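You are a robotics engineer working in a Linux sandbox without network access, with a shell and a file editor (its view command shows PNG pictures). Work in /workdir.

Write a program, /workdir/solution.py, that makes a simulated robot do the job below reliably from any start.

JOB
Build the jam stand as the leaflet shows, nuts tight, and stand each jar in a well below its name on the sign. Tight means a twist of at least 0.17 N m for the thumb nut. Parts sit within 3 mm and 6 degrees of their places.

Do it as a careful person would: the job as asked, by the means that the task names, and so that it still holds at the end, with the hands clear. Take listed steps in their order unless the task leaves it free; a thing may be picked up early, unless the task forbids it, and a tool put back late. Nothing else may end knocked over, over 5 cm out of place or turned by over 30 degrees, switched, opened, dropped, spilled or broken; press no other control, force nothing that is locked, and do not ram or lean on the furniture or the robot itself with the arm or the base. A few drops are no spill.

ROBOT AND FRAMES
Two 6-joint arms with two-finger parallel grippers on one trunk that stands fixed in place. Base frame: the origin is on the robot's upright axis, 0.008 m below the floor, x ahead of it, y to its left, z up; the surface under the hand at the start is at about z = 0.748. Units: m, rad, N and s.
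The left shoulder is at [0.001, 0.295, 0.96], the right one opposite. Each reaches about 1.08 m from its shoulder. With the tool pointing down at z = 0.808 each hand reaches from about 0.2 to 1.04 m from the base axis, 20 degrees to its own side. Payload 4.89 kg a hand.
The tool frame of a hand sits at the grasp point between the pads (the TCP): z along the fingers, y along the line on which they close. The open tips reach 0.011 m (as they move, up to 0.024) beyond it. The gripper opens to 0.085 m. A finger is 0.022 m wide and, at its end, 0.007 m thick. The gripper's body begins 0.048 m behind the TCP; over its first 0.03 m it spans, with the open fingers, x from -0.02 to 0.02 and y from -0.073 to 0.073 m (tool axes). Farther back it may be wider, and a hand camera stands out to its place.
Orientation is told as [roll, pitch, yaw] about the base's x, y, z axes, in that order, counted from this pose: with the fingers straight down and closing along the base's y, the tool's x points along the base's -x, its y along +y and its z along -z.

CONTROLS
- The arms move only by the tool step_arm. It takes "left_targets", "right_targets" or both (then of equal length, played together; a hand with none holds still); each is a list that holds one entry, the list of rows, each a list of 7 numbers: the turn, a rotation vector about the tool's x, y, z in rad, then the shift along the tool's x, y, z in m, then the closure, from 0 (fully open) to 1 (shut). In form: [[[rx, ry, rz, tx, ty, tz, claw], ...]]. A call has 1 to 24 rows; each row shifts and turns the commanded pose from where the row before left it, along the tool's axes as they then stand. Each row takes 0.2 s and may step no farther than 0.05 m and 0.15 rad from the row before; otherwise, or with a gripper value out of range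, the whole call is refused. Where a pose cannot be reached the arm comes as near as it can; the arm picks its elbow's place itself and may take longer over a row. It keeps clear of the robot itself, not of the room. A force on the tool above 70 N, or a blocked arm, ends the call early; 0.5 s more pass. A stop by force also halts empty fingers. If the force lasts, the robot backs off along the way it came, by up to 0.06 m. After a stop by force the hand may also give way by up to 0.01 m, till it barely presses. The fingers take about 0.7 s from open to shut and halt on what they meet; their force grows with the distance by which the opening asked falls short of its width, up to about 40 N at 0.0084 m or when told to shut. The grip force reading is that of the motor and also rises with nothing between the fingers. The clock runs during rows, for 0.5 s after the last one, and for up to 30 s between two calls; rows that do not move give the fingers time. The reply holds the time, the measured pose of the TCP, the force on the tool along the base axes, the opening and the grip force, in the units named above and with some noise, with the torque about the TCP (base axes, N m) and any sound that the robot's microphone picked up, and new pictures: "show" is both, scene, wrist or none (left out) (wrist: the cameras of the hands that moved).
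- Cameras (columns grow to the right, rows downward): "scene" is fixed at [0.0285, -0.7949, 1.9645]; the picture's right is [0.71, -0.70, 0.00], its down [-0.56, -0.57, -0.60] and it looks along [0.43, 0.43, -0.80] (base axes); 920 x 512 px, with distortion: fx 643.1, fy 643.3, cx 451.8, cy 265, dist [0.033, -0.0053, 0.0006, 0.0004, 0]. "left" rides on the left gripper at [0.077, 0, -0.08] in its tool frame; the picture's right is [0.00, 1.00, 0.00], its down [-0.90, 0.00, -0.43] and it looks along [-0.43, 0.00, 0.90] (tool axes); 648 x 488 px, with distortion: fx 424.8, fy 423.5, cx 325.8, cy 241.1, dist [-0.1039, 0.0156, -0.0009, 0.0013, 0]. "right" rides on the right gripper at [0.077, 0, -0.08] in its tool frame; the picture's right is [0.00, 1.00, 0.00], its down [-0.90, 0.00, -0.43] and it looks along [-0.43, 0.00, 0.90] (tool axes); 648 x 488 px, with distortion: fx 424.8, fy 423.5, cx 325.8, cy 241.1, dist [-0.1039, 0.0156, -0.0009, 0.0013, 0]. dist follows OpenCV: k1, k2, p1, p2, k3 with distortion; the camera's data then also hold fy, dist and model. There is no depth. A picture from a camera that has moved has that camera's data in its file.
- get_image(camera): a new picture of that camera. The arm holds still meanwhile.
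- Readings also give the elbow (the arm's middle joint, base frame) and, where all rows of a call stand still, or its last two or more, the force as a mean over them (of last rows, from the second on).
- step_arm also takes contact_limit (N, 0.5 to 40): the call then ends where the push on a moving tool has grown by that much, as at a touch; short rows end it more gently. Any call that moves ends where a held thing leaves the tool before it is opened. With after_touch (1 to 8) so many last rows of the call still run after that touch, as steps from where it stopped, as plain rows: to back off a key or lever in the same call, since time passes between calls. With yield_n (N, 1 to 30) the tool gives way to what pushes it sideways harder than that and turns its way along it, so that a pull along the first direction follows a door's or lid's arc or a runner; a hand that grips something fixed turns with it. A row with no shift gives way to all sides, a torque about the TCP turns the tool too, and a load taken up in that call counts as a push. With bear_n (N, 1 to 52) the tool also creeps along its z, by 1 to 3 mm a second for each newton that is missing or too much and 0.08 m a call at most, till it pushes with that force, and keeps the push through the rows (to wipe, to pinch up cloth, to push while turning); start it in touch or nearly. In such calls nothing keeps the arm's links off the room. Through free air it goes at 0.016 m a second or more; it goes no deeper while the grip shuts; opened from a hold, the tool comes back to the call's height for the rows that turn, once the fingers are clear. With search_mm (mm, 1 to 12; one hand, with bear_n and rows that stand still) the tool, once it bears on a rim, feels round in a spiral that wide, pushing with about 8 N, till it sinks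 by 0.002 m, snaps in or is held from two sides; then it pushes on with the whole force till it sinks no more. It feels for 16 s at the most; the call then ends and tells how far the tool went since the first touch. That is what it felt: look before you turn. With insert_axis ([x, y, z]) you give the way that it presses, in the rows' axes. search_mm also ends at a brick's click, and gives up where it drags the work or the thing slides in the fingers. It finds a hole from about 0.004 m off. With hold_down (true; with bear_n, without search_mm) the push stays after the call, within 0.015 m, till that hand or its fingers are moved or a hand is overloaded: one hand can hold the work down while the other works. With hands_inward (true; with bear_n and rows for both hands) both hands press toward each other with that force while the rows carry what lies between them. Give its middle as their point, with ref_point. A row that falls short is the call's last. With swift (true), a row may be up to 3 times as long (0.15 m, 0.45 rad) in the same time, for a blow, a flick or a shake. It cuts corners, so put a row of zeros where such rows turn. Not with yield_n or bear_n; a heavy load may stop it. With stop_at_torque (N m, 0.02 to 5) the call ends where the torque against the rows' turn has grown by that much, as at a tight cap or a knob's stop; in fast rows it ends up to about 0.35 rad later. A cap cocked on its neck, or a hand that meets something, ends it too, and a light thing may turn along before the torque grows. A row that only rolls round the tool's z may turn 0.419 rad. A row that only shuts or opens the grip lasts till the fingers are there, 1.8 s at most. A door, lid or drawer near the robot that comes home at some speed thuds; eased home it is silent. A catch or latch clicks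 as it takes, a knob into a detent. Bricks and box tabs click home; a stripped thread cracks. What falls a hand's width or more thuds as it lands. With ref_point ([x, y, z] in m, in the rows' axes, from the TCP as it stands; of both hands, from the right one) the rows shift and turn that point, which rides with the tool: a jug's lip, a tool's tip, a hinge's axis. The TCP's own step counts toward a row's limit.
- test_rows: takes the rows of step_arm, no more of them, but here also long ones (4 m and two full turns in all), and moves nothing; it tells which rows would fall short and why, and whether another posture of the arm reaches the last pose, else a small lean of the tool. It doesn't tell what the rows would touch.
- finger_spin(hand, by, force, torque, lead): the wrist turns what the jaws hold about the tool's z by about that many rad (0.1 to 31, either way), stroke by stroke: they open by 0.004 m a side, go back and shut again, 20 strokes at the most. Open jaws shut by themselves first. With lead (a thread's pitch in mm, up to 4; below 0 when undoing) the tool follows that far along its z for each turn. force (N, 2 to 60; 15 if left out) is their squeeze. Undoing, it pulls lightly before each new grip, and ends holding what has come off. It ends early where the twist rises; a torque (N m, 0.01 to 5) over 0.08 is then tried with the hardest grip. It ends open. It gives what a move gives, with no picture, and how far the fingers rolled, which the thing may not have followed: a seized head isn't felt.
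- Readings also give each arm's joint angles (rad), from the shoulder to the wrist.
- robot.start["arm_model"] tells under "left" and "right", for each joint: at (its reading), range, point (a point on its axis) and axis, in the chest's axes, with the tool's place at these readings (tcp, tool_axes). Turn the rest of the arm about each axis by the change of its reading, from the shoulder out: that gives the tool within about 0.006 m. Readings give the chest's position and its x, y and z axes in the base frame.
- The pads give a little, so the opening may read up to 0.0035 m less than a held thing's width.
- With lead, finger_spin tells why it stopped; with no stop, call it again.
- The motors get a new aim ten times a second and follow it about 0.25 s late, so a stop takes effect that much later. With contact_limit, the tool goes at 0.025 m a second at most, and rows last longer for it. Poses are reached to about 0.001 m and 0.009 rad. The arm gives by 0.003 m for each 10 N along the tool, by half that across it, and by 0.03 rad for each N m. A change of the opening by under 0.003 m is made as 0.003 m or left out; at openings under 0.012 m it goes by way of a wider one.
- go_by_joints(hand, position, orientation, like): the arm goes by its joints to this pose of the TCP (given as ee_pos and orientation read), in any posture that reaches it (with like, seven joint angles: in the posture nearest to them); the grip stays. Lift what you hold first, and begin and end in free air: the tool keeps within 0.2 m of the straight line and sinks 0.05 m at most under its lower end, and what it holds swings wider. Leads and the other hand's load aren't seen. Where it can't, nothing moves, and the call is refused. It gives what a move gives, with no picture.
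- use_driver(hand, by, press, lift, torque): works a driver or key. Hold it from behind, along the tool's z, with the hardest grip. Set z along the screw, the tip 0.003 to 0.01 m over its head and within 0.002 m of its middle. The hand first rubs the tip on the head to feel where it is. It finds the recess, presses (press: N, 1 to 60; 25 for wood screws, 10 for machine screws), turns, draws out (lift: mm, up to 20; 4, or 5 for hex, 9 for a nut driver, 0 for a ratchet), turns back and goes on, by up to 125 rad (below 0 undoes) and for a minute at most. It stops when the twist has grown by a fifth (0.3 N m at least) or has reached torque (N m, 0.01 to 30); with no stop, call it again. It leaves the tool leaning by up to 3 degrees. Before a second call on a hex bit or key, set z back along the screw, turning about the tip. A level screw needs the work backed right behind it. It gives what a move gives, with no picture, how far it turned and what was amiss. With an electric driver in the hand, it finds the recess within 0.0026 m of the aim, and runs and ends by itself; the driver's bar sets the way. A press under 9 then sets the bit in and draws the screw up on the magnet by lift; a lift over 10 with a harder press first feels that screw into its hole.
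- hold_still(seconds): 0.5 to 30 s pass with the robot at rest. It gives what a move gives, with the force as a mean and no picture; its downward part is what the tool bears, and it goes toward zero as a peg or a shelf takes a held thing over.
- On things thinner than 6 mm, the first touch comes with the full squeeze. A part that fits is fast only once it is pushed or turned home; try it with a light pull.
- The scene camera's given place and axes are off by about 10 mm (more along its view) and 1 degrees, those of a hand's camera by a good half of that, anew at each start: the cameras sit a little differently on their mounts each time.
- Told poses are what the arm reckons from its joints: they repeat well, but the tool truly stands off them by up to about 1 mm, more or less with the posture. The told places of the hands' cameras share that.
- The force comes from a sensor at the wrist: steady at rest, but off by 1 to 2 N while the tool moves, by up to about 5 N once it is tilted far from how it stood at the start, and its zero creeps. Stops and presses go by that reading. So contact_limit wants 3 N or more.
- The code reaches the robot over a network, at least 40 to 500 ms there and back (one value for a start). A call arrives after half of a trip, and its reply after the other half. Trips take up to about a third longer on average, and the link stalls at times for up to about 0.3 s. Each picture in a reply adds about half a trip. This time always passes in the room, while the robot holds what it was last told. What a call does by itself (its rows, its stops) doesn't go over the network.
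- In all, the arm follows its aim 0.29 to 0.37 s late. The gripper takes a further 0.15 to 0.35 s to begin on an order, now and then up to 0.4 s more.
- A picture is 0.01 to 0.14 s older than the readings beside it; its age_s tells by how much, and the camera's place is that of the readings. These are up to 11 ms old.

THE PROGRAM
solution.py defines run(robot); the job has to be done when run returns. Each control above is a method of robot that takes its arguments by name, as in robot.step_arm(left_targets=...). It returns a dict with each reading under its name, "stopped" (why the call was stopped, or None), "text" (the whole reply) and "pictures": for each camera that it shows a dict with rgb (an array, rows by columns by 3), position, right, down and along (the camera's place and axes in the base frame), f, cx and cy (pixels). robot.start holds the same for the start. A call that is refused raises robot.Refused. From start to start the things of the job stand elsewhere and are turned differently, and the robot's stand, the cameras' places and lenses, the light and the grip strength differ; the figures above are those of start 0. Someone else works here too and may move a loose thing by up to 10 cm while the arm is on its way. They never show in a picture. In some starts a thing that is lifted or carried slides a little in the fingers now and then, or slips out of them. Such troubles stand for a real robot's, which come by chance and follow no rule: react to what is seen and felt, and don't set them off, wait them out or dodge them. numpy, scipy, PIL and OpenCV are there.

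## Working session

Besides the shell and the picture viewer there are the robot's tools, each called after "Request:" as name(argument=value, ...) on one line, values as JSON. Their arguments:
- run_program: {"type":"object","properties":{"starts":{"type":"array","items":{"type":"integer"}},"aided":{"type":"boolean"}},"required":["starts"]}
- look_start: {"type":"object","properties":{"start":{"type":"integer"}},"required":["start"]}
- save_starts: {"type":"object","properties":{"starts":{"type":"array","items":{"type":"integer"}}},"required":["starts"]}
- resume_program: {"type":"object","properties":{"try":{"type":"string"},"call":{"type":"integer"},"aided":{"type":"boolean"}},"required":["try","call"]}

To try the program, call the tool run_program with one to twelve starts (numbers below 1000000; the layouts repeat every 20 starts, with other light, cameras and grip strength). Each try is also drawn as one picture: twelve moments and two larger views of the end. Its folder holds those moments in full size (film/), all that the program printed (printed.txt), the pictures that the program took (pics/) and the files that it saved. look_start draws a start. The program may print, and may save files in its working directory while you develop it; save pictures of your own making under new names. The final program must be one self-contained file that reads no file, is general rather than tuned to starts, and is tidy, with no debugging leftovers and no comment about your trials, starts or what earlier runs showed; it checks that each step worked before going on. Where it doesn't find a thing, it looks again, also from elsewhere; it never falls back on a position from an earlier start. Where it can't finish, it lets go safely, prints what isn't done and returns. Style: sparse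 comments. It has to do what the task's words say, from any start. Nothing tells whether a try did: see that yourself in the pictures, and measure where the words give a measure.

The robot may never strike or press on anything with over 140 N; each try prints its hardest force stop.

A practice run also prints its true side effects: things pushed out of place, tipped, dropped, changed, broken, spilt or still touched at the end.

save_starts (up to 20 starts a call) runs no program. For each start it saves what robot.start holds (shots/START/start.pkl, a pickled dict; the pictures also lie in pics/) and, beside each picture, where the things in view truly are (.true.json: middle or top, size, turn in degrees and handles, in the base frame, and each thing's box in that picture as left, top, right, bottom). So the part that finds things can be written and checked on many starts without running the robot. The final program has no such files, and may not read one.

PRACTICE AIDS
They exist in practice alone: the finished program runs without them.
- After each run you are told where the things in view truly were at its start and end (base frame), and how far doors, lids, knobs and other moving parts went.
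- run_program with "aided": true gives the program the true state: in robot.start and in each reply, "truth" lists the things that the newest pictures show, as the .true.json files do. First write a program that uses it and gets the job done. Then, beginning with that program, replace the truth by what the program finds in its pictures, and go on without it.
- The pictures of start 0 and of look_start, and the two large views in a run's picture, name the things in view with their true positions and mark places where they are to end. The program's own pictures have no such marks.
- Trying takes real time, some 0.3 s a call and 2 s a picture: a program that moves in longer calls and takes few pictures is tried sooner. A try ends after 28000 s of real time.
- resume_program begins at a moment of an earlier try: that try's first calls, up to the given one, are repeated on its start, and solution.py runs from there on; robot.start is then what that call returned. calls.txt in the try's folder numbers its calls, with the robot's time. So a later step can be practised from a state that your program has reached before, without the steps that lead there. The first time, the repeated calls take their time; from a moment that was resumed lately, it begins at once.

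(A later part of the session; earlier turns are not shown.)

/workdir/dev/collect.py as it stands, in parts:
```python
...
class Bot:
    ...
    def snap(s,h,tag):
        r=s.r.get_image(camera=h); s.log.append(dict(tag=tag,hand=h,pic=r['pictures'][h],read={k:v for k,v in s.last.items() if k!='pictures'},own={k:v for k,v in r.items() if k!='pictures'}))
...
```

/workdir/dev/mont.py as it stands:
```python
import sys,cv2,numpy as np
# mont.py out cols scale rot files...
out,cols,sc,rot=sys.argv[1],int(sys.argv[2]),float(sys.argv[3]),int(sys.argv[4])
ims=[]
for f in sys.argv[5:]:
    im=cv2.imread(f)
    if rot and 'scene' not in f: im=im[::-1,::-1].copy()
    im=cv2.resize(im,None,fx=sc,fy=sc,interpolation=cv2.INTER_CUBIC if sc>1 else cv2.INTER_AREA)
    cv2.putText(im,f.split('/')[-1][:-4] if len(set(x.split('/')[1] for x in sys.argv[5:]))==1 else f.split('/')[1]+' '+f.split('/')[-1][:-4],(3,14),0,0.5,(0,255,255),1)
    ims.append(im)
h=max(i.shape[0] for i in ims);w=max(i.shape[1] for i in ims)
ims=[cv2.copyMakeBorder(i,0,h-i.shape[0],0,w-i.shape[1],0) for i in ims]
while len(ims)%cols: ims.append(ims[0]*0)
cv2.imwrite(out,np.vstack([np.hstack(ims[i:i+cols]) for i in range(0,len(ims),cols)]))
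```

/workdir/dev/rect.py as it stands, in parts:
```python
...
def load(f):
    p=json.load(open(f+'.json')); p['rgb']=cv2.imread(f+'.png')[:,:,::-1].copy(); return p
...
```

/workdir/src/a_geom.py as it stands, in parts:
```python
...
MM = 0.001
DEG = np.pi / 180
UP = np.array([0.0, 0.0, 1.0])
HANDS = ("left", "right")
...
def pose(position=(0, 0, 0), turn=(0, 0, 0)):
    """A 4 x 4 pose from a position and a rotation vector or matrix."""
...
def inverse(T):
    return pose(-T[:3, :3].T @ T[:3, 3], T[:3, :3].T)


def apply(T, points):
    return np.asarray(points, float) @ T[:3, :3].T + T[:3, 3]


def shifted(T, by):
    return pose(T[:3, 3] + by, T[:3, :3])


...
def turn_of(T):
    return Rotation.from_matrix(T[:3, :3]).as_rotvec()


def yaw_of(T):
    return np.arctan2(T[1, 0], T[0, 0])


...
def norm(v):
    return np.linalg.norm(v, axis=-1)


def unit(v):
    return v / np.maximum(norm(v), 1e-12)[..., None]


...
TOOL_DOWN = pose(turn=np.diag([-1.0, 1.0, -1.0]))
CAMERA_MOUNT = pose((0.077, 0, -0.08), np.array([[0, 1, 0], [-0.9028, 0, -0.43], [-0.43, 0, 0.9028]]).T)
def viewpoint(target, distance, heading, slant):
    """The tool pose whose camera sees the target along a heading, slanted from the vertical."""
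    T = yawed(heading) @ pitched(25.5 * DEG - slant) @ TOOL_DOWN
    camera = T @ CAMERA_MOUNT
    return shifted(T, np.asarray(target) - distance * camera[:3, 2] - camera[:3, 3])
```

```bash
cd /workdir; python3 dev/mont.py /tmp/m.png 5 0.6 1 $(ls runs/005_start4/pics/*.png | tail -n +4 | head -20); python3 -c "
import pickle
d=pickle.load(open('runs/005_start4/log.pkl','rb'))
print({k:v for k,v in d['log'][0]['own'].items() if k!='truth'})
for s in range(20):
    d=pickle.load(open(f'shots/{s}/start.pkl','rb'))
    print(s,[(p['rgb'].shape[:2],p['f'],p['cx'],p['cy'],p.get('dist'),p.get('model')) for k,p in d['pictures'].items() if k=='left'], (d['pictures']['left']['position']-d['left_ee_pos']).round(4), d['pictures']['left']['along'])
"
```

```text
{'stopped': None, 'text': 'taken', 'taken': ''}
0 [((488, 648), 424.8, 325.8, 241.1, array([-0.1039,  0.0156, -0.0009,  0.0013,  0.    ]), 'radial')] [-0.0777  0.0003  0.0804] [ 0.4296  0.001  -0.903 ]
1 [((488, 648), 424.8, 325.8, 241.1, array([-0.1039,  0.0156, -0.0009,  0.0013,  0.    ]), 'radial')] [-0.0774  0.0001  0.0806] [ 4.290e-01 -6.000e-04 -9.033e-01]
2 [((488, 648), 424.8, 325.8, 241.1, array([-0.1039,  0.0156, -0.0009,  0.0013,  0.    ]), 'radial')] [-0.0775  0.0004  0.0801] [ 4.308e-01 -4.000e-04 -9.025e-01]
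3 [((488, 648), 424.8, 325.8, 241.1, array([-0.1039,  0.0156, -0.0009,  0.0013,  0.    ]), 'radial')] [-0.0775  0.0006  0.0801] [ 4.312e-01 -5.000e-04 -9.022e-01]
4 [((488, 648), 424.8, 325.8, 241.1, array([-0.1039,  0.0156, -0.0009,  0.0013,  0.    ]), 'radial')] [-0.0778  0.0005  0.0802] [ 4.305e-01 -8.000e-04 -9.026e-01]
5 [((488, 648), 424.8, 325.8, 241.1, array([-0.1039,  0.0156, -0.0009,  0.0013,  0.    ]), 'radial')] [-0.0774  0.0004  0.0801] [ 4.307e-01  9.000e-04 -9.025e-01]
6 [((488, 648), 424.8, 325.8, 241.1, array([-0.1039,  0.0156, -0.0009,  0.0013,  0.    ]), 'radial')] [-0.0776  0.0004  0.0804] [ 4.312e-01 -7.000e-04 -9.023e-01]
7 [((488, 648), 424.8, 325.8, 241.1, array([-0.1039,  0.0156, -0.0009,  0.0013,  0.    ]), 'radial')] [-0.0774  0.0006  0.0802] [ 0.43   -0.0018 -0.9028]
8 [((488, 648), 424.8, 325.8, 241.1, array([-0.1039,  0.0156, -0.0009,  0.0013,  0.    ]), 'radial')] [-0.0776  0.0005  0.0804] [ 0.4288 -0.0014 -0.9034]
9 [((488, 648), 424.8, 325.8, 241.1, array([-0.1039,  0.0156, -0.0009,  0.0013,  0.    ]), 'radial')] [-0.0775  0.0007  0.08  ] [ 4.297e-01 -4.000e-04 -9.030e-01]
10 [((488, 648), 424.8, 325.8, 241.1, array([-0.1039,  0.0156, -0.0009,  0.0013,  0.    ]), 'radial')] [-0.0774  0.0003  0.0803] [ 4.302e-01  8.000e-04 -9.028e-01]
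11 [((488, 648), 424.8, 325.8, 241.1, array([-0.1039,  0.0156, -0.0009,  0.0013,  0.    ]), 'radial')] [-0.0774  0.0003  0.0805] [ 0.4283 -0.001  -0.9036]
12 [((488, 648), 424.8, 325.8, 241.1, array([-0.1039,  0.0156, -0.0009,  0.0013,  0.    ]), 'radial')] [-0.0775  0.0005  0.0804] [ 0.4315 -0.0028 -0.9021]
13 [((488, 648), 424.8, 325.8, 241.1, array([-0.1039,  0.0156, -0.0009,  0.0013,  0.    ]), 'radial')] [-0.0745  0.0003  0.0736] [ 0.4325 -0.001  -0.9016]
14 [((488, 648), 424.8, 325.8, 241.1, array([-0.1039,  0.0156, -0.0009,  0.0013,  0.    ]), 'radial')] [-0.0776  0.0001  0.0804] [ 4.310e-01 -7.000e-04 -9.023e-01]
15 [((488, 648), 424.8, 325.8, 241.1, array([-0.1039,  0.0156, -0.0009,  0.0013,  0.    ]), 'radial')] [-0.0776  0.0004  0.0805] [ 0.4305  0.0013 -0.9026]
16 [((488, 648), 424.8, 325.8, 241.1, array([-0.1039,  0.0156, -0.0009,  0.0013,  0.    ]), 'radial')] [-0.0775  0.0002  0.0803] [ 0.4302  0.0013 -0.9028]
17 [((488, 648), 424.8, 325.8, 241.1, array([-0.1039,  0.0156, -0.0009,  0.0013,  0.    ]), 'radial')] [-0.0777  0.0003  0.0805] [ 4.289e-01 -2.000e-04 -9.034e-01]
18 [((488, 648), 424.8, 325.8, 241.1, array([-0.1039,  0.0156, -0.0009,  0.0013,  0.    ]), 'radial')] [-0.0776  0.0001  0.0803] [ 0.4302  0.0012 -0.9027]
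19 [((488, 648), 424.8, 325.8, 241.1, array([-0.1039,  0.0156, -0.0009,  0.0013,  0.    ]), 'radial')] [-0.0764  0.0006  0.0778] [ 4.298e-01 -8.000e-04 -9.029e-01]
```

View /tmp/m.png

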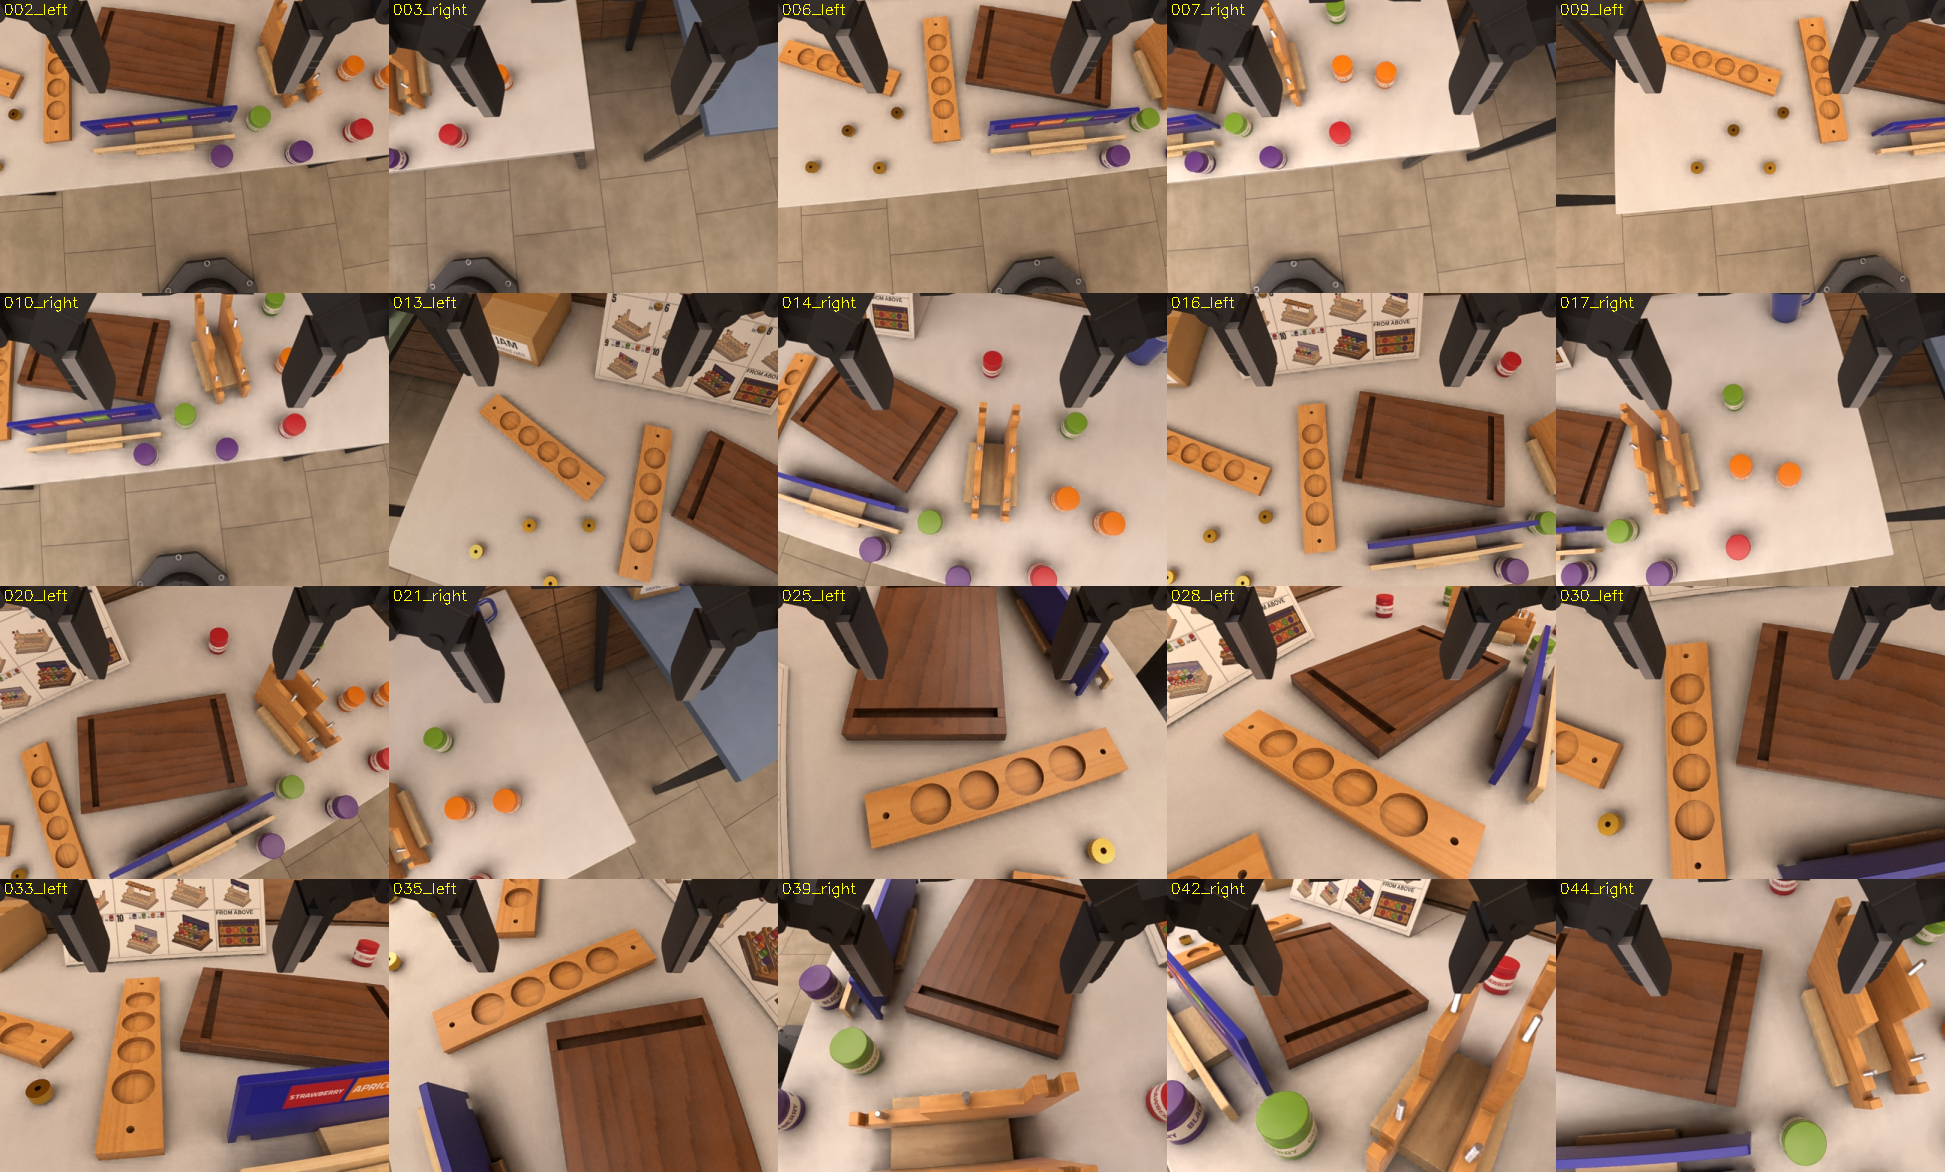

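```bash
cd /workdir; cat > src/b_shapes.py <<'E'


# ---------------------------------------------------------------- shapes of the parts (mm)

SPAN = 130.0                    # from the stand's middle to each cheek
SLOT = (90.7, 6.7, 12.0)        # half length, half width, depth
STEPS = (50.0, 100.0)           # heights of a cheek's two treads
STUDS = (-52.0, 20.0)
STUD = (2.5, 23.0)              # radius, length
RISERS = (-14.0, 62.0)
NOTCH = (76.0, 4.7, 15.0)       # a cheek's notches: from its middle, half width, depth
HALVING = (6.8, 12.0)           # the notches of rail and sign: half width, depth
WELLS = (81.0, 27.0, -27.0, -81.0)
WELL = (22.0, 6.0)              # radius, depth
HOLE = 3.6
NUT = (12.3, 16.0, 3.0)         # radius, height, bore radius
JAR = (21.5, 48.0, 21.0)        # lid radius, height, body radius
JAMS = ("strawberry", "apricot", "gooseberry", "blackberry")


class Shape:
    """A solid made of boxes and upright cylinders, with points along its edges."""

    def __init__(self, colour):
        self.colour = colour
        self.boxes, self.drums, self.rims, self.flanks = [], [], [], []

    def line(self, a, b, face1, face2, width1, width2, hollow=False):
        a, b = np.asarray(a, float), np.asarray(b, float)
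        length = norm(b - a)
        count = int(max(2, min(length / 3, 6 + length / 12)))
        for t in np.linspace(2.5, length - 2.5, count):
            self.rims.append([*(a + t * unit(b - a)), *unit(b - a), *face1, *face2, width1, width2, hollow])

    def plate(self, cuts, lows, highs, thickness):
        """A plate in the x-z plane, made of upright strips side by side."""
        strips = list(zip(cuts, cuts[1:], lows, highs))
        self.boxes += [[(x0, -thickness / 2, lo), (x1, thickness / 2, hi)] for x0, x1, lo, hi in strips]
        outline = [(x, 0, lo) for x0, x1, lo, _ in strips for x in (x0, x1)]
        outline += [(x, 0, hi) for x0, x1, _, hi in strips[::-1] for x in (x1, x0)]
        corners = np.array([p for p in outline if outline.count(p) == 1], float)
        sides = np.roll(corners, -1, 0) - corners
        y = np.array([0.0, 1.0, 0.0])
        faces = np.cross(y, unit(sides))
        for i, p in enumerate(corners):
            for out in (y, -y):
                start = p + out * thickness / 2
                self.line(start, start + sides[i], out, faces[i], min(highs) - min(lows), thickness)
            self.line(p - y * thickness / 2, p + y * thickness / 2, faces[i - 1], faces[i],
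                      norm(sides[i - 1]), norm(sides[i]), hollow=sides[i] @ faces[i - 1] > 0)
        return self

    def circle(self, x, y, z, radius, top_width, wall_height, count, inward=False, under=False):
        for angle in (np.arange(count) + 0.5) * 2 * np.pi / count:
            out = np.array([np.cos(angle), np.sin(angle), 0])
            self.rims.append([*((x, y, z) + radius * out), *np.cross(UP, out), *(-UP if under else UP),
                              *(-out if inward else out), top_width, wall_height, False])
        return self

    def drum(self, x, y, radius, low, high, outline=()):
        self.drums.append((x, y, radius, low, high))
        self.flanks += [(x, y, z, radius) for z in outline]
        return self

    def finish(self):
        self.boxes = np.array(self.boxes, float).reshape(-1, 2, 3) * MM
        self.drums = np.array(self.drums, float).reshape(-1, 5) * MM
        self.flanks = np.array(self.flanks, float).reshape(-1, 4) * MM
        self.rims = np.array(self.rims, float)
        self.rims[:, [0, 1, 2, 12, 13]] *= MM
        self.low, self.high = self.rims[:, :3].min(0), self.rims[:, :3].max(0)
        self.middle = (self.low + self.high) / 2
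        self.radius = norm(self.high - self.middle)
        self.round = len(self.boxes) == 0
        return self

    def distance(self, points):
        """Signed distance of points, given in the shape's frame, from its surface."""
        result = np.full(points.shape[:-1], np.inf)
        for low, high in self.boxes:
            q = np.maximum(low - points, points - high)
            result = np.minimum(result, norm(np.maximum(q, 0)) + np.minimum(q.max(-1), 0))
        for x, y, radius, low, high in self.drums:
            q = np.stack([norm(points[..., :2] - (x, y)) - radius,
                          np.maximum(low - points[..., 2], points[..., 2] - high)], -1)
            result = np.minimum(result, norm(np.maximum(q, 0)) + np.minimum(q.max(-1), 0))
        return result

    def hides(self, eye, points, margin):
        """Which of the points lie behind the shape, grown by a margin, as seen from the eye."""
        rays = points - eye + 1e-12
        hidden = boxes_hide(self.boxes, eye, rays, margin)
        for x, y, radius, low, high in self.drums:
            off = eye[:2] - (x, y)
            a, b = (rays[:, :2] ** 2).sum(1), rays[:, :2] @ off
            square = b * b - a * (off @ off - (radius + margin) ** 2)
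            root = np.sqrt(np.maximum(square, 0))
            ends = (np.array([[low - margin], [high + margin]]) - eye[2]) / rays[:, 2]
            enter = np.maximum((-b - root) / a, ends.min(0))
            leave = np.minimum((-b + root) / a, ends.max(0))
            hidden |= (square > 0) & (enter < np.minimum(leave, 1)) & (leave > 0)
        return hidden


def boxes_hide(boxes, eye, rays, margin):
    hidden = np.zeros(len(rays), bool)
    for low, high in boxes:
        a, b = (low - margin - eye) / rays, (high + margin - eye) / rays
        enter, leave = np.minimum(a, b).max(1), np.maximum(a, b).min(1)
        hidden |= (enter < np.minimum(leave, 1)) & (leave > 0)
    return hidden


def make_shapes():
    """Each frame lies in the middle of the underside. The plinth's and a cheek's x run from front to back;
    the x of rail, shelf and sign runs along them, and the sign's names face its +y."""
    plinth = Shape("walnut").plate((-100, 100), (0,), (20,), 320)
    length, width, depth = SLOT
    for y, s in itertools.product((-SPAN, SPAN), (-1, 1)):
        plinth.line((-length, y + s * width, 20), (length, y + s * width, 20), UP, (0, -s, 0), 20, 1000)
        plinth.line((s * length, y - width, 20), (s * length, y + width, 20), UP, (-s, 0, 0), 10, 1000)

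    at, half, depth = NOTCH
    cheek = Shape("beech").plate(
        (-90, -at - half, -at + half, *RISERS, at - half, at + half, 90), (0,) * 7,
        (STEPS[0], STEPS[0] - depth, STEPS[0], STEPS[1], 135, 135 - depth, 135), 12)
    for x, z in zip(STUDS, STEPS):
        cheek.drum(x, 0, STUD[0], z, z + STUD[1])

    half, depth = HALVING
    cuts = (-144, -SPAN - half, -SPAN + half, SPAN - half, SPAN + half, 144)
    rail = Shape("pine").plate(cuts, (0, depth, 0, depth, 0), (26,) * 5, 8)
    sign = Shape("blue").plate(cuts, (0, depth, 0, depth, 0), (85,) * 5, 8)

    shelf = Shape("beech").plate((-150, 150), (0,), (14,), 58)
    for x in WELLS:
        shelf.circle(x, 0, 14, WELL[0], 7, 1000, 24, inward=True)
    for x in (-SPAN, SPAN):
        shelf.circle(x, 0, 14, HOLE, 15, 1000, 12, inward=True)

    radius, height, bore = NUT
    nut = Shape("brass").drum(0, 0, radius, 0, height, outline=(5, 8, 11, 13))
    nut.circle(0, 0, height, radius, 9, height, 28).circle(0, 0, height, bore, 9, 1000, 12, inward=True)
    nut.circle(0, 0, 0, radius, 9, height, 12, under=True)

    shapes = dict(plinth=plinth, cheek=cheek, rail=rail, sign=sign, shelf=shelf, nut=nut)
    lid, height, body = JAR
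    for jam in JAMS:
        jar = Shape(jam).drum(0, 0, lid, 38, height, outline=(40, 43, 46))
        jar.drum(0, 0, body, 0, 38, outline=(4, 7, 28, 31))
        shapes[jam] = jar.circle(0, 0, height, lid, 40, 10, 36).circle(0, 0, 0, body, 40, 8, 16, under=True)
    shapes["rack"] = Shape("pine").plate((-60, 60), (0,), (15,), 90)
    return {kind: shape.finish() for kind, shape in shapes.items()}


SHAPES = make_shapes()


class Part:
    def __init__(self, kind, T):
        self.kind, self.shape, self.T = kind, SHAPES[kind], T

    @property
    def middle(self):
        return apply(self.T, self.shape.middle)

    def distance(self, points):
        return self.shape.distance(apply(inverse(self.T), points))


def tip_reach(opening):
    """How far the finger tips stand beyond the TCP; the fingers swing on links as they close."""
    return np.sqrt(0.0571 ** 2 - (opening / 2 - 0.005) ** 2) - 0.0327
E
cat > src/c_vision.py <<'E'


# ---------------------------------------------------------------- pictures

class View:
    """A hand camera's picture with the pose it was taken from."""

    def __init__(self, picture, hand, opening, correction):
        self.hand = hand
        self.rgb = np.asarray(picture["rgb"])
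        self.size = np.array(self.rgb.shape[1::-1])
        self.focal = np.array([picture["f"], picture.get("fy", picture["f"])])
        self.centre = np.array([picture["cx"], picture["cy"]]) + PIXEL_ORIGIN
        self.dist = np.asarray(picture.get("dist", np.zeros(5)), float)
        axes = np.array([picture["right"], picture["down"], picture["along"]]).T
        self.told = pose(picture["position"], Rotation.from_matrix(axes).as_matrix())
        self.T = self.told @ correction
        self.smooth = cv2.GaussianBlur(self.rgb.astype(np.float32), (0, 0), 0.6)
        self.free = self.mask_fingers(opening, inverse(CAMERA_MOUNT @ correction))

    @property
    def eye(self):
        return self.T[:3, 3]

    def pixels(self, local):
        depth = np.maximum(local[..., 2], 1e-4)
        x, y = np.clip(local[..., 0] / depth, -1.5, 1.5), np.clip(local[..., 1] / depth, -1.5, 1.5)
        k1, k2, p1, p2, k3 = self.dist
        r2 = x * x + y * y
        gain = 1 + r2 * (k1 + r2 * (k2 + r2 * k3))
        bent = np.stack([x * gain + 2 * p1 * x * y + p2 * (r2 + 2 * x * x),
                         y * gain + 2 * p2 * x * y + p1 * (r2 + 2 * y * y)], -1)
        return bent * self.focal + self.centre

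    def project(self, points):
        return self.pixels(apply(inverse(self.T), points))

    def mask_fingers(self, opening, from_tool):
        """1 where the picture shows the room, 0 on the hand's own fingers and on the border."""
        free = np.zeros(self.rgb.shape[:2], np.uint8)
        free[3:-3, 3:-3] = 1
        half, tip = opening / 2, tip_reach(opening)
        pieces = (((0, 0), (0.0075, 0), (0, 0.038), (0.0075, 0.038)),
                  ((0.007, 0.005), (0.015, 0.005), (0.004, 0.038), (0.018, 0.038)),
                  ((0, 0.038), (0.019, 0.036), (0.04, 0.044), (0.04, 0.07), (-0.4 * half, 0.07)))
        for side, piece in itertools.product((-1, 1), pieces):
            corners = [(x, side * (half + out), tip - back) for out, back in piece for x in (-0.0115, 0.0115)]
            outline = cv2.convexHull(self.pixels(apply(from_tool, corners)).round().astype(np.int32))
            cv2.fillConvexPoly(free, outline, 0)
        near = cv2.erode(free, np.ones((61, 61), np.uint8), borderValue=1) == 0
        near[:self.size[1] // 2] = False
        grey = (self.smooth.max(2) < 60) & (np.ptp(self.smooth, axis=2) < 12)
        free[near & (cv2.morphologyEx(grey.astype(np.uint8), cv2.MORPH_OPEN, np.ones((7, 7))) > 0)] = 0
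        return cv2.erode(free, np.ones((7, 7), np.uint8))


def sample(image, pixels, method=cv2.INTER_LINEAR):
    """The image's values at an array of pixel places; zero outside it."""
    flat = pixels.astype(np.float32).reshape(len(pixels), -1, 2)
    return cv2.remap(image, flat, None, method).reshape(pixels.shape[:-1] + image.shape[2:])


class Edges:
    """The points of a part's edges that one view shows, and the picture's contrast across each."""

    STEP = 0.5

    def __init__(self, part, view, scene, reach):
        self.part, self.view = part, view
        shape = part.shape
        eye = apply(inverse(part.T), view.eye)
        rims = shape.rims
        toward = eye - rims[:, :3]
        scale = view.focal[0] / (toward ** 2).sum(1)
        wide1 = (toward * rims[:, 6:9]).sum(1) * rims[:, 12] * scale
        wide2 = (toward * rims[:, 9:12]).sum(1) * rims[:, 13] * scale
        outline = ((wide1 > 0) != (wide2 > 0)) & (rims[:, 14] == 0)
        keep = outline | (np.minimum(wide1, wide2) > 4)
        points, along, outline = rims[keep, :3], rims[keep, 3:6], outline[keep]
        outward = rims[keep, 6:9] + rims[keep, 9:12]
        self.index = np.flatnonzero(keep)
        for side in (-1, 1):
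            out = side * unit(np.cross(UP, eye - shape.flanks[:, :3]))
            points = np.vstack([points, shape.flanks[:, :3] + shape.flanks[:, 3:] * out])
            along, outward = np.vstack([along, 0 * out + UP]), np.vstack([outward, out])
            outline = np.r_[outline, np.ones(len(out), bool)]
            self.index = np.r_[self.index, -1 - np.arange(len(out))]
        world = apply(part.T, points)
        at = view.project(world)
        keep = ((at > 4) & (at < view.size - 5)).all(1)
        if keep.any():
            keep &= (sample(view.free, at, cv2.INTER_NEAREST) > 0) & ~shape.hides(eye, points, -0.0002)
            short = world + 0.004 * unit(view.eye - world)
            for other in scene:
                if other is not part and may_hide(other, part, view.eye):
                    back = inverse(other.T)
                    keep &= ~other.shape.hides(apply(back, view.eye), apply(back, short), 0.0007)
        self.count = int(keep.sum())
        if not self.count:
            return
        self.index = self.index[keep]
        self.points, self.outline, self.at, world = points[keep], outline[keep], at[keep], world[keep]
        turn = part.T[:3, :3].T * 1e-4
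        tangent = unit(view.project(world + along[keep] @ turn) - self.at)
        self.normal = tangent[:, ::-1] * (1, -1)
        lean = view.project(world + outward[keep] @ turn) - self.at
        self.normal *= np.where((lean * self.normal).sum(1) < 0, -1, 1)[:, None]
        self.slope = np.stack([((view.project(world + 1e-4 * axis) - self.at) * self.normal).sum(1) / 1e-4
                               for axis in np.eye(3)], 1)
        half = int(np.ceil(min(60, 3 + reach * np.median(norm(self.slope))) / self.STEP)) + 2
        offsets = np.arange(-half, half + 1) * self.STEP
        line = self.at[:, None] + offsets[:, None] * self.normal[:, None]
        profile = sum(sample(view.smooth, line + t * tangent[:, None]) for t in (-1.5, 0, 1.5)) / 3
        rise = norm(profile[:, 4:] - profile[:, :-4]) / np.sqrt(profile.mean((1, 2)) + 20)[:, None]
        free = sample(view.free, line, cv2.INTER_NEAREST)
        self.contrast = rise * free[:, 4:] * free[:, :-4]
        self.offsets, self.line = offsets[2:-2], line[:, 2:-2]

    def shift(self):
        """How far each point has moved across its edge, in pixels, since the contrast was read."""
        return ((self.view.project(apply(self.part.T, self.points)) - self.at) * self.normal).sum(1)

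    def match(self, spread):
        """For each point the way to the picture's edge, in pixels, and how clear that edge is (0 to 1)."""
        c, shift = self.contrast, self.shift()
        peak = (c[:, 1:-1] >= c[:, :-2]) & (c[:, 1:-1] > c[:, 2:]) & (c[:, :-2] > 0) & (c[:, 2:] > 0)
        clear = c[:, 1:-1] ** 2 / (c[:, 1:-1] ** 2 + 1.0) * peak
        near = np.exp(-0.5 * ((self.offsets[1:-1] - shift[:, None]) / spread) ** 2)
        i, k = np.arange(self.count), (clear * near).argmax(1)
        before, top, after = c[i, k], c[i, k + 1], c[i, k + 2]
        fine = 0.5 * (after - before) / np.maximum(2 * top - before - after, 1e-6)
        return self.offsets[k + 1] + np.clip(fine, -0.5, 0.5) * self.STEP - shift, clear[i, k]


def may_hide(other, part, eye):
    a, b = other.middle - eye, part.middle - eye
    if norm(a) - other.shape.radius > norm(b) + part.shape.radius:
        return False
    cones = sum(np.arcsin(min(1, p.shape.radius / norm(d))) for p, d in ((other, a), (part, b)))
    return np.arccos(np.clip(unit(a) @ unit(b), -1, 1)) < cones


class Freedom:
    """Parts or views that a fit may move as one, with the expected size of the move (mm, degrees).
    Without a frame, each member moves in its own."""

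    def __init__(self, members, shift, turn, frame=None):
        self.members, self.frame = list(members), frame
        self.sigma = np.r_[np.broadcast_to(shift, 3) * MM, np.broadcast_to(turn, 3) * DEG]
        self.spent = np.zeros(6)

    def effect(self, edges):
        """Pixels by which the edge points move for one sigma of each of the six moves."""
        for member, sign in ((edges.part, 1), (edges.view, -1)):
            if member in self.members:
                F = member.T if self.frame is None else self.frame
                lever = apply(edges.part.T, edges.points) - F[:3, 3]
                return sign * np.c_[edges.slope @ F[:3, :3], np.cross(lever, edges.slope) @ F[:3, :3]] * self.sigma
        return None

    def move(self, sigmas):
        self.spent += sigmas
        D = pose(*(sigmas * self.sigma).reshape(2, 3))
        for member in self.members:
            member.T = member.T @ D if self.frame is None else self.frame @ D @ inverse(self.frame) @ member.T


def read_edges(parts, views, scene, reach):
    found = (Edges(part, view, scene, reach) for part in parts for view in views)
    return [edges for edges in found if edges.count >= 4]


def fit(parts, views, freedoms, scene, rounds=(1.5, 0.5)):
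    """Moves the freedoms till the parts' edges lie on those in the views. Rounds give the errors expected, in mm."""
    size = 6 * len(freedoms)
    for error in rounds:
        groups = read_edges(parts, views, scene, 2.5 * error * MM)
        for share in (1, 0.6, 0.3):
            H, g = np.eye(size), -np.concatenate([f.spent for f in freedoms])
            for edges in groups:
                spread = 1.0 + share * error * MM * np.median(norm(edges.slope))
                miss, clear = edges.match(spread)
                weight = clear / (1 + (miss / (0.5 * spread)) ** 2) ** 2 / spread
                effects = [(i, f.effect(edges)) for i, f in enumerate(freedoms)]
                effects = [(i, J) for i, J in effects if J is not None]
                if effects:
                    J = np.hstack([J for _, J in effects])
                    index = np.concatenate([np.arange(6 * i, 6 * i + 6) for i, _ in effects])
                    H[np.ix_(index, index)] += J.T @ (J * weight[:, None])
                    g[index] += J.T @ (weight * miss)
            for freedom, step in zip(freedoms, np.linalg.solve(H, g).reshape(-1, 6)):
                freedom.move(step)


def search(parts, views, freedom, scene, reach):
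    """A wide search for the move of one freedom that lays most edge points on edges; reach in mm."""
    groups = read_edges(parts, views, scene, reach * MM)
    if not groups:
        return
    rng = np.random.default_rng(0)
    effects = [freedom.effect(edges) / Edges.STEP for edges in groups]
    J = np.vstack(effects) * Edges.STEP
    moves = np.vstack([np.zeros(6), rng.normal(size=(1500, 6))])
    for blur in (3.0, 2.0, 1.5, 1.0, 0.7):
        score = -0.002 * len(J) * (moves ** 2).sum(1)
        for edges, effect in zip(groups, effects):
            table = ndimage.gaussian_filter1d(likelihood(edges), blur / Edges.STEP, axis=1, mode="constant")
            table = np.pad(table * np.hypot(1, blur / 1.5), ((0, 0), (1, 1)))
            index = np.clip((moves @ effect.T + table.shape[1] / 2).astype(int), 0, table.shape[1] - 1)
            score += table[np.arange(edges.count), index].sum(1)
        best = moves[np.argsort(-score)[:30]]
        scatter = np.linalg.cholesky(np.linalg.inv(J.T @ J / len(J) / (0.8 * blur) ** 2 + 3 * np.eye(6)))
        moves = np.vstack([best, np.repeat(best, 25, 0) + rng.normal(size=(750, 6)) @ scatter.T])
    freedom.move(best[0])


def likelihood(edges):
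    return edges.contrast ** 2 / (edges.contrast ** 2 + 2.0)


def agreement(part, views, scene):
    """The share of the part's outline that lies on edges in the views, and the number of points seen."""
    hits, count = 0.0, 0
    for edges in read_edges([part], views, scene, 0):
        miss, clear = edges.match(1.5)
        hits += ((np.abs(miss) < 1.5) & (clear > 0.25) & edges.outline).sum()
        count += edges.outline.sum()
    return hits / max(count, 1), count
PIXEL_ORIGIN=0.0
E
cat > dev/common.py <<'E'
import pickle,glob,sys,time,json
for f in ['a_geom','b_shapes','c_vision']+[x for x in ['d_find'] if glob.glob(f'/workdir/src/{x}.py')]: exec(compile(open(f'/workdir/src/{f}.py').read(),f'src/{f}.py','exec'))
np.set_printoptions(suppress=True,linewidth=200,precision=2)
def truth_parts(things):
    out={}
    for t in things:
        n=t['name']; k={'stand plinth':'plinth','stepped cheek':'cheek','cross rail':'rail','jam sign':'sign','jar shelf':'shelf','thumb nut':'nut'}.get(n,n.split()[0])
        y=t['yaw']+{'plinth':90,'cheek':90,'sign':180,'rail':180}.get(k,0)
        c=np.array(t['centre'])-[0,0,t['size'][2]/2]
        out[(k,tuple(np.round(t['centre'],3)))]=Part(k,pose(c,(0,0,y*DEG)))
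    return list(out.values())
def draw(view,parts,scene=None,sc=1):
    im=cv2.resize(view.rgb[:,:,::-1],None,fx=sc,fy=sc,interpolation=cv2.INTER_CUBIC)
    m=cv2.resize(view.free,None,fx=sc,fy=sc); cs,_=cv2.findContours(m,cv2.RETR_LIST,cv2.CHAIN_APPROX_NONE); cv2.drawContours(im,cs,-1,(255,255,0),1)
    for e in read_edges(parts,[view],scene or parts,0):
        miss,clear=e.match(1.5)
        for p,m,c in zip(e.at,miss,clear):
            cv2.circle(im,tuple(((p+0.5)*sc*16-8).round().astype(int).tolist()),20,(0,255,0) if abs(m)<1 and c>0.25 else (255,0,255),-1,cv2.LINE_AA,4)
    return im[::-1,::-1].copy()
def sheet(ims,cols,name='/tmp/m.png',sc=1):
    ims=list(ims)
    while len(ims)%cols: ims.append(ims[0]*0)
    im=np.vstack([np.hstack(ims[i:i+cols]) for i in range(0,len(ims),cols)])
    cv2.imwrite(name,cv2.resize(im,None,fx=sc,fy=sc,interpolation=cv2.INTER_AREA))
def load_survey(run):
    d=pickle.load(open(f'{run}/log.pkl','rb'))
    things=list(d['start']['truth'])
    for l in d['log']: things+=l['own'].get('truth',[])
    views=[View(l['pic'],l['hand'],l['read'][l['hand']+'_opening'],np.eye(4)) for l in d['log']]
    for v,l in zip(views,d['log']): v.tag=l['tag']; v.read=l['read']
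    return views,truth_parts(things),d
E
cat > dev/t1.py <<'E'
exec(open('dev/common.py').read())
def calib(views,parts):
    for v in views:
        search(parts,[v],Freedom([v],4,0.5),parts,15)
        fit(parts,[v],[Freedom([v],3,0.5)],parts,(1.5,))
    for h in HANDS:
        vs=[v for v in views if v.hand==h]
        c=np.median([np.r_[(inverse(v.told)@v.T)[:3,3],turn_of(inverse(v.told)@v.T)] for v in vs],0)
        for v in vs: v.T=v.told@pose(c[:3],c[3:])
    fr=lambda:[Freedom([p],3,(0.02,0.02,2)) for p in parts]
    fit(parts,views,[Freedom([v for v in views if v.hand==h],5,1) for h in HANDS]+fr(),parts,(2,1,0.5))
    for v in views: v.free=v.mask_fingers(0.085,inverse(CAMERA_MOUNT@inverse(v.told)@v.T))
    print('agree rigid',[round(agreement(p,views,parts)[0],2) for p in parts])
    vf=[Freedom([v],0.5,0.06) for v in views]
    fit(parts,views,[Freedom([v for v in views if v.hand==h],5,1) for h in HANDS]+fr()+vf,parts,(0.7,0.3))
    return vf
if __name__=='__main__':
  for run in sys.argv[1:]:
    t=time.time()
    views,parts,d=load_survey(run); T0=[p.T.copy() for p in parts]
    vf=calib(views,parts)
    print(run,time.time()-t)
    for h in HANDS:
        c=np.array([np.r_[(inverse(v.told)@v.T)[:3,3]/MM,turn_of(inverse(v.told)@v.T)/DEG] for v in views if v.hand==h]); print(h,c.mean(0),c.std(0))
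    for p,T in zip(parts,T0): print(p.kind,(p.T[:3,3]-T[:3,3])/MM,round(p.T[2,3],4),'%.2f %d'%agreement(p,views,parts),end=' | ')
    print()
    pickle.dump(([v.T for v in views],[(p.kind,p.T) for p in parts]),open(run+'/cal.pkl','wb'))
  sheet([draw(views[i],parts,sc=1.5) for i in (8,13,18,20)],2)
E
python3 dev/t1.py runs/005_start0 runs/005_start4 | sed 's/np.float64//g'
```

```text
agree rigid [(0.93), (0.89), (0.93), (0.7), (0.9), (0.96), (0.98), (0.93), (1.0), (0.92), (0.88), (0.99), (0.9), (0.94), (0.98), (0.94)]
runs/005_start0 6.332094192504883
left [-1.31 -2.48  1.71 -0.13  0.76 -0.05] [0.1  0.12 0.13 0.02 0.01 0.02]
right [-5.55 -0.41  2.28 -0.49  0.01 -0.24] [0.22 0.16 0.14 0.01 0.02 0.01]
plinth [ 0.4   0.57 -0.79] 0.7482 0.95 2114 | cheek [ 0.08 -0.49 -0.46] 0.753 0.89 985 | cheek [-0.62 -0.12 -0.42] 0.7531 0.92 1027 | rail [-0.27  0.5   0.84] 0.7538 0.71 361 | sign [-0.46 -0.22  0.49] 0.754 0.92 596 | shelf [-0.15  0.35  0.93] 0.7489 0.96 1628 | shelf [0.34 0.02 1.1 ] 0.7491 0.98 1025 | gooseberry [-0.61  0.02 -1.06] 0.7469 0.90 134 | apricot [-0.89 -0.72 -1.88] 0.7461 1.00 75 | strawberry [-0.96  0.03 -1.51] 0.7465 0.95 141 | blackberry [-0.23  0.29 -1.31] 0.7467 0.91 278 | blackberry [-0.7  -0.5  -2.39] 0.7456 0.99 139 | strawberry [-0.36 -0.3  -1.34] 0.7467 0.89 202 | apricot [-0.38 -0.44 -1.03] 0.747 0.95 141 | gooseberry [ 0.09 -0.52 -1.95] 0.746 0.98 131 | nut [0.61 0.37 0.61] 0.7486 0.94 105 | 
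agree rigid [(0.96), (0.92), (0.9), (0.88), (0.93), (0.94), (0.97), (0.93), (0.91), (0.91), (0.94), (0.92), (0.9), (0.91), (0.95), (0.96)]
runs/005_start4 7.094604730606079
left [ -0.99  -5.22 -12.33  -0.55  -0.05  -0.01] [0.2  0.11 0.21 0.01 0.01 0.01]
right [ 1.08  6.35 -9.88 -0.58  1.21  0.57] [0.11 0.15 0.24 0.02 0.01 0.02]
plinth [ 0.03  0.05 -0.36] 0.7416 0.97 2008 | cheek [ 0.28 -0.1  -0.61] 0.7469 0.92 916 | cheek [-0.43  0.14 -0.59] 0.7469 0.90 1207 | rail [ 0.01  0.47 -0.02] 0.747 0.88 906 | sign [-0.24 -0.21 -0.25] 0.7472 0.93 1317 | shelf [0.33 0.6  0.12] 0.7421 0.94 1575 | shelf [-0.04 -0.11  0.05] 0.742 0.98 676 | gooseberry [-0.42 -0.46 -1.46] 0.7405 0.94 442 | apricot [-0.61 -0.09 -2.16] 0.7398 0.91 185 | strawberry [-0.78 -0.14 -2.23] 0.7398 0.92 209 | blackberry [-0.25  0.04 -1.55] 0.7404 0.94 326 | blackberry [-0.36  0.22 -1.88] 0.7401 0.91 232 | strawberry [-0.6  -0.38 -1.17] 0.7408 0.89 268 | apricot [ 0.03 -0.53 -1.87] 0.7401 0.94 251 | gooseberry [ 0.54 -0.15 -1.81] 0.7402 0.95 170 | nut [-0.05  0.54  0.2 ] 0.7422 0.95 138 | 
```

View /tmp/m.png

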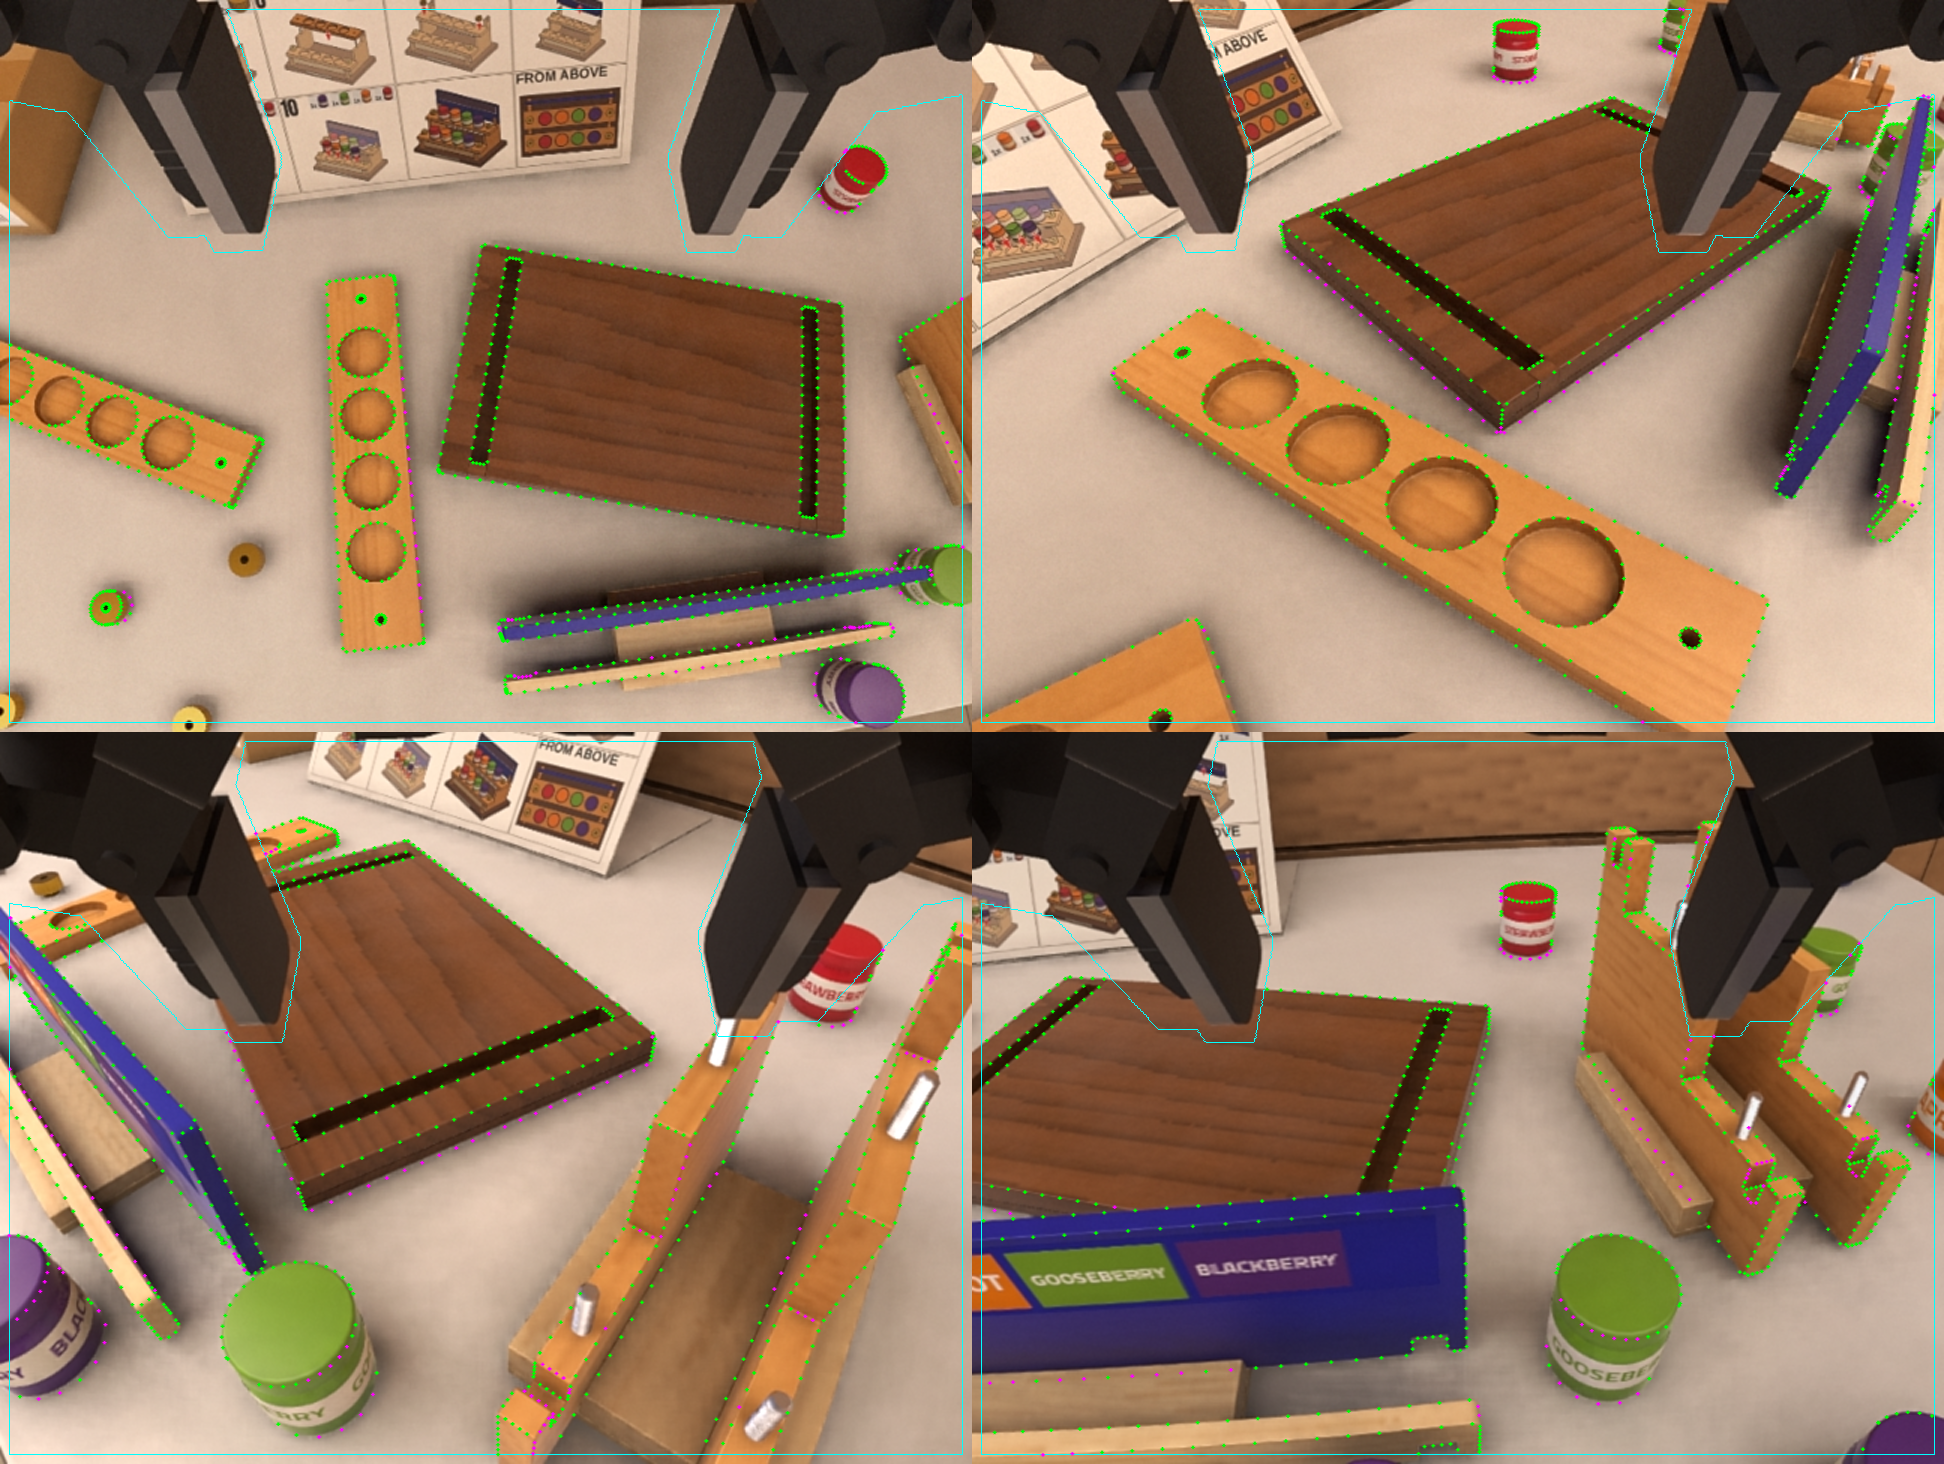

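```bash
cd /workdir; sed -n '1,/^def run/p' dev/collect.py | head -n -1 | sed 's/^            print(h,T.*$//' > dev/bot1.py; cat src/a_geom.py dev/bot1.py > solution.py; cat >> solution.py <<'E'
def run(robot):
    import pickle
    b=Bot(robot)
    park={h:pose((0.45,s*0.6,1.1))@TOOL_DOWN for h,s in zip(HANDS,(1,-1))}
    def look(h,P,local,d,hd,sl,via=False):
        T=viewpoint(apply(P,local),d,yaw_of(P)+hd*DEG,sl*DEG)
        if via:
            b.move({h:shifted(b.cmd[h],[0,0,1.02-b.cmd[h][2,3]])}); b.move({h:shifted(T,[0,0,1.02-T[2,3]])})
        b.move({h:T}); b.snap(h,'close')
    C=pose((0.81,-0.155,0.747),(0,0,15*DEG))
    look('right',C,(-0.065,0,0.06),0.17,90,60,True)
    look('right',C,(0.045,0,0.12),0.17,90,60)
    look('right',C,(0.045,0,0.12),0.19,90,10,True)
    look('right',C,(-0.08,0,0.06),0.19,80,10,True)
    look('right',C,(-0.07,0,0.06),0.19,30,55,True)
    look('right',C,(0.03,0,0.12),0.19,30,55,True)
    J=pose((0.655,-0.27,0.742))
    look('right',J,(0,0,0.035),0.15,0,65,True)
    look('right',J,(0,0,0.048),0.15,0,15)
    Rl=pose((0.625,0.138,0.747),(0,0,96*DEG))
    b.move({'right':park['right']})
    look('left',Rl,(0.125,0,0.03),0.18,-90,65,True)
    look('left',Rl,(0.13,-0.02,0.04),0.2,-120,35,True)
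    N=pose((0.657,0.582,0.742))
    look('left',N,(0,0,0.02),0.14,0,55,True)
    look('left',N,(0,0,0.016),0.14,0,15)
    S=pose((0.783,0.387,0.742),(0,0,7*DEG))
    look('left',S,(-0.09,0,0.014),0.15,0,50,True)
    look('left',S,(-0.09,0,0.014),0.15,0,15)
    P=pose((0.837,0.158,0.742),(0,0,-10*DEG))
    look('left',P,(-0.06,0.12,0.02),0.16,-90,20,True)
    look('left',P,(0.07,0.13,0.02),0.16,0,35,True)
    # tip reach
    for c in (0,0.3,0.5,0.7,1.0):
        b.claw['left']=c
        b.move({'left':pose((0.83,0.2,0.80))@TOOL_DOWN}); b.move({'left':pose((0.83,0.2,0.762+0.028))@TOOL_DOWN})
        b.snap('left','tips')
        r=robot.step_arm(left_targets=[[[0,0,0,0,0,0.001,c]]*24],contact_limit=4)
        b.last=r; b.cmd['left']=b.pose('left')
        print(c,r['left_opening'],r['left_ee_pos'],r['left_contact_force'],r['stopped'])
        r=robot.hold_still(seconds=1); print('   ',r['left_ee_pos'],r['left_contact_force'])
    b.move({'left':pose((0.83,0.2,0.83))@TOOL_DOWN})
    T=P@pose((0,0.175,0.032))@TOOL_DOWN
    b.move({'left':shifted(T,[0,0,0.06])}); b.move({'left':T})
    r=robot.step_arm(left_targets=[[[0,0,0,0,-0.001,0,c]]*14],contact_limit=15)
    print(r['text'])
    b.last=r; b.cmd['left']=b.pose('left')
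    b.move({'left':shifted(T,[0,0,0.1])})
    pickle.dump(dict(log=b.log,start=robot.start),open('log.pkl','wb'))
E
```

```text
(no output)
```

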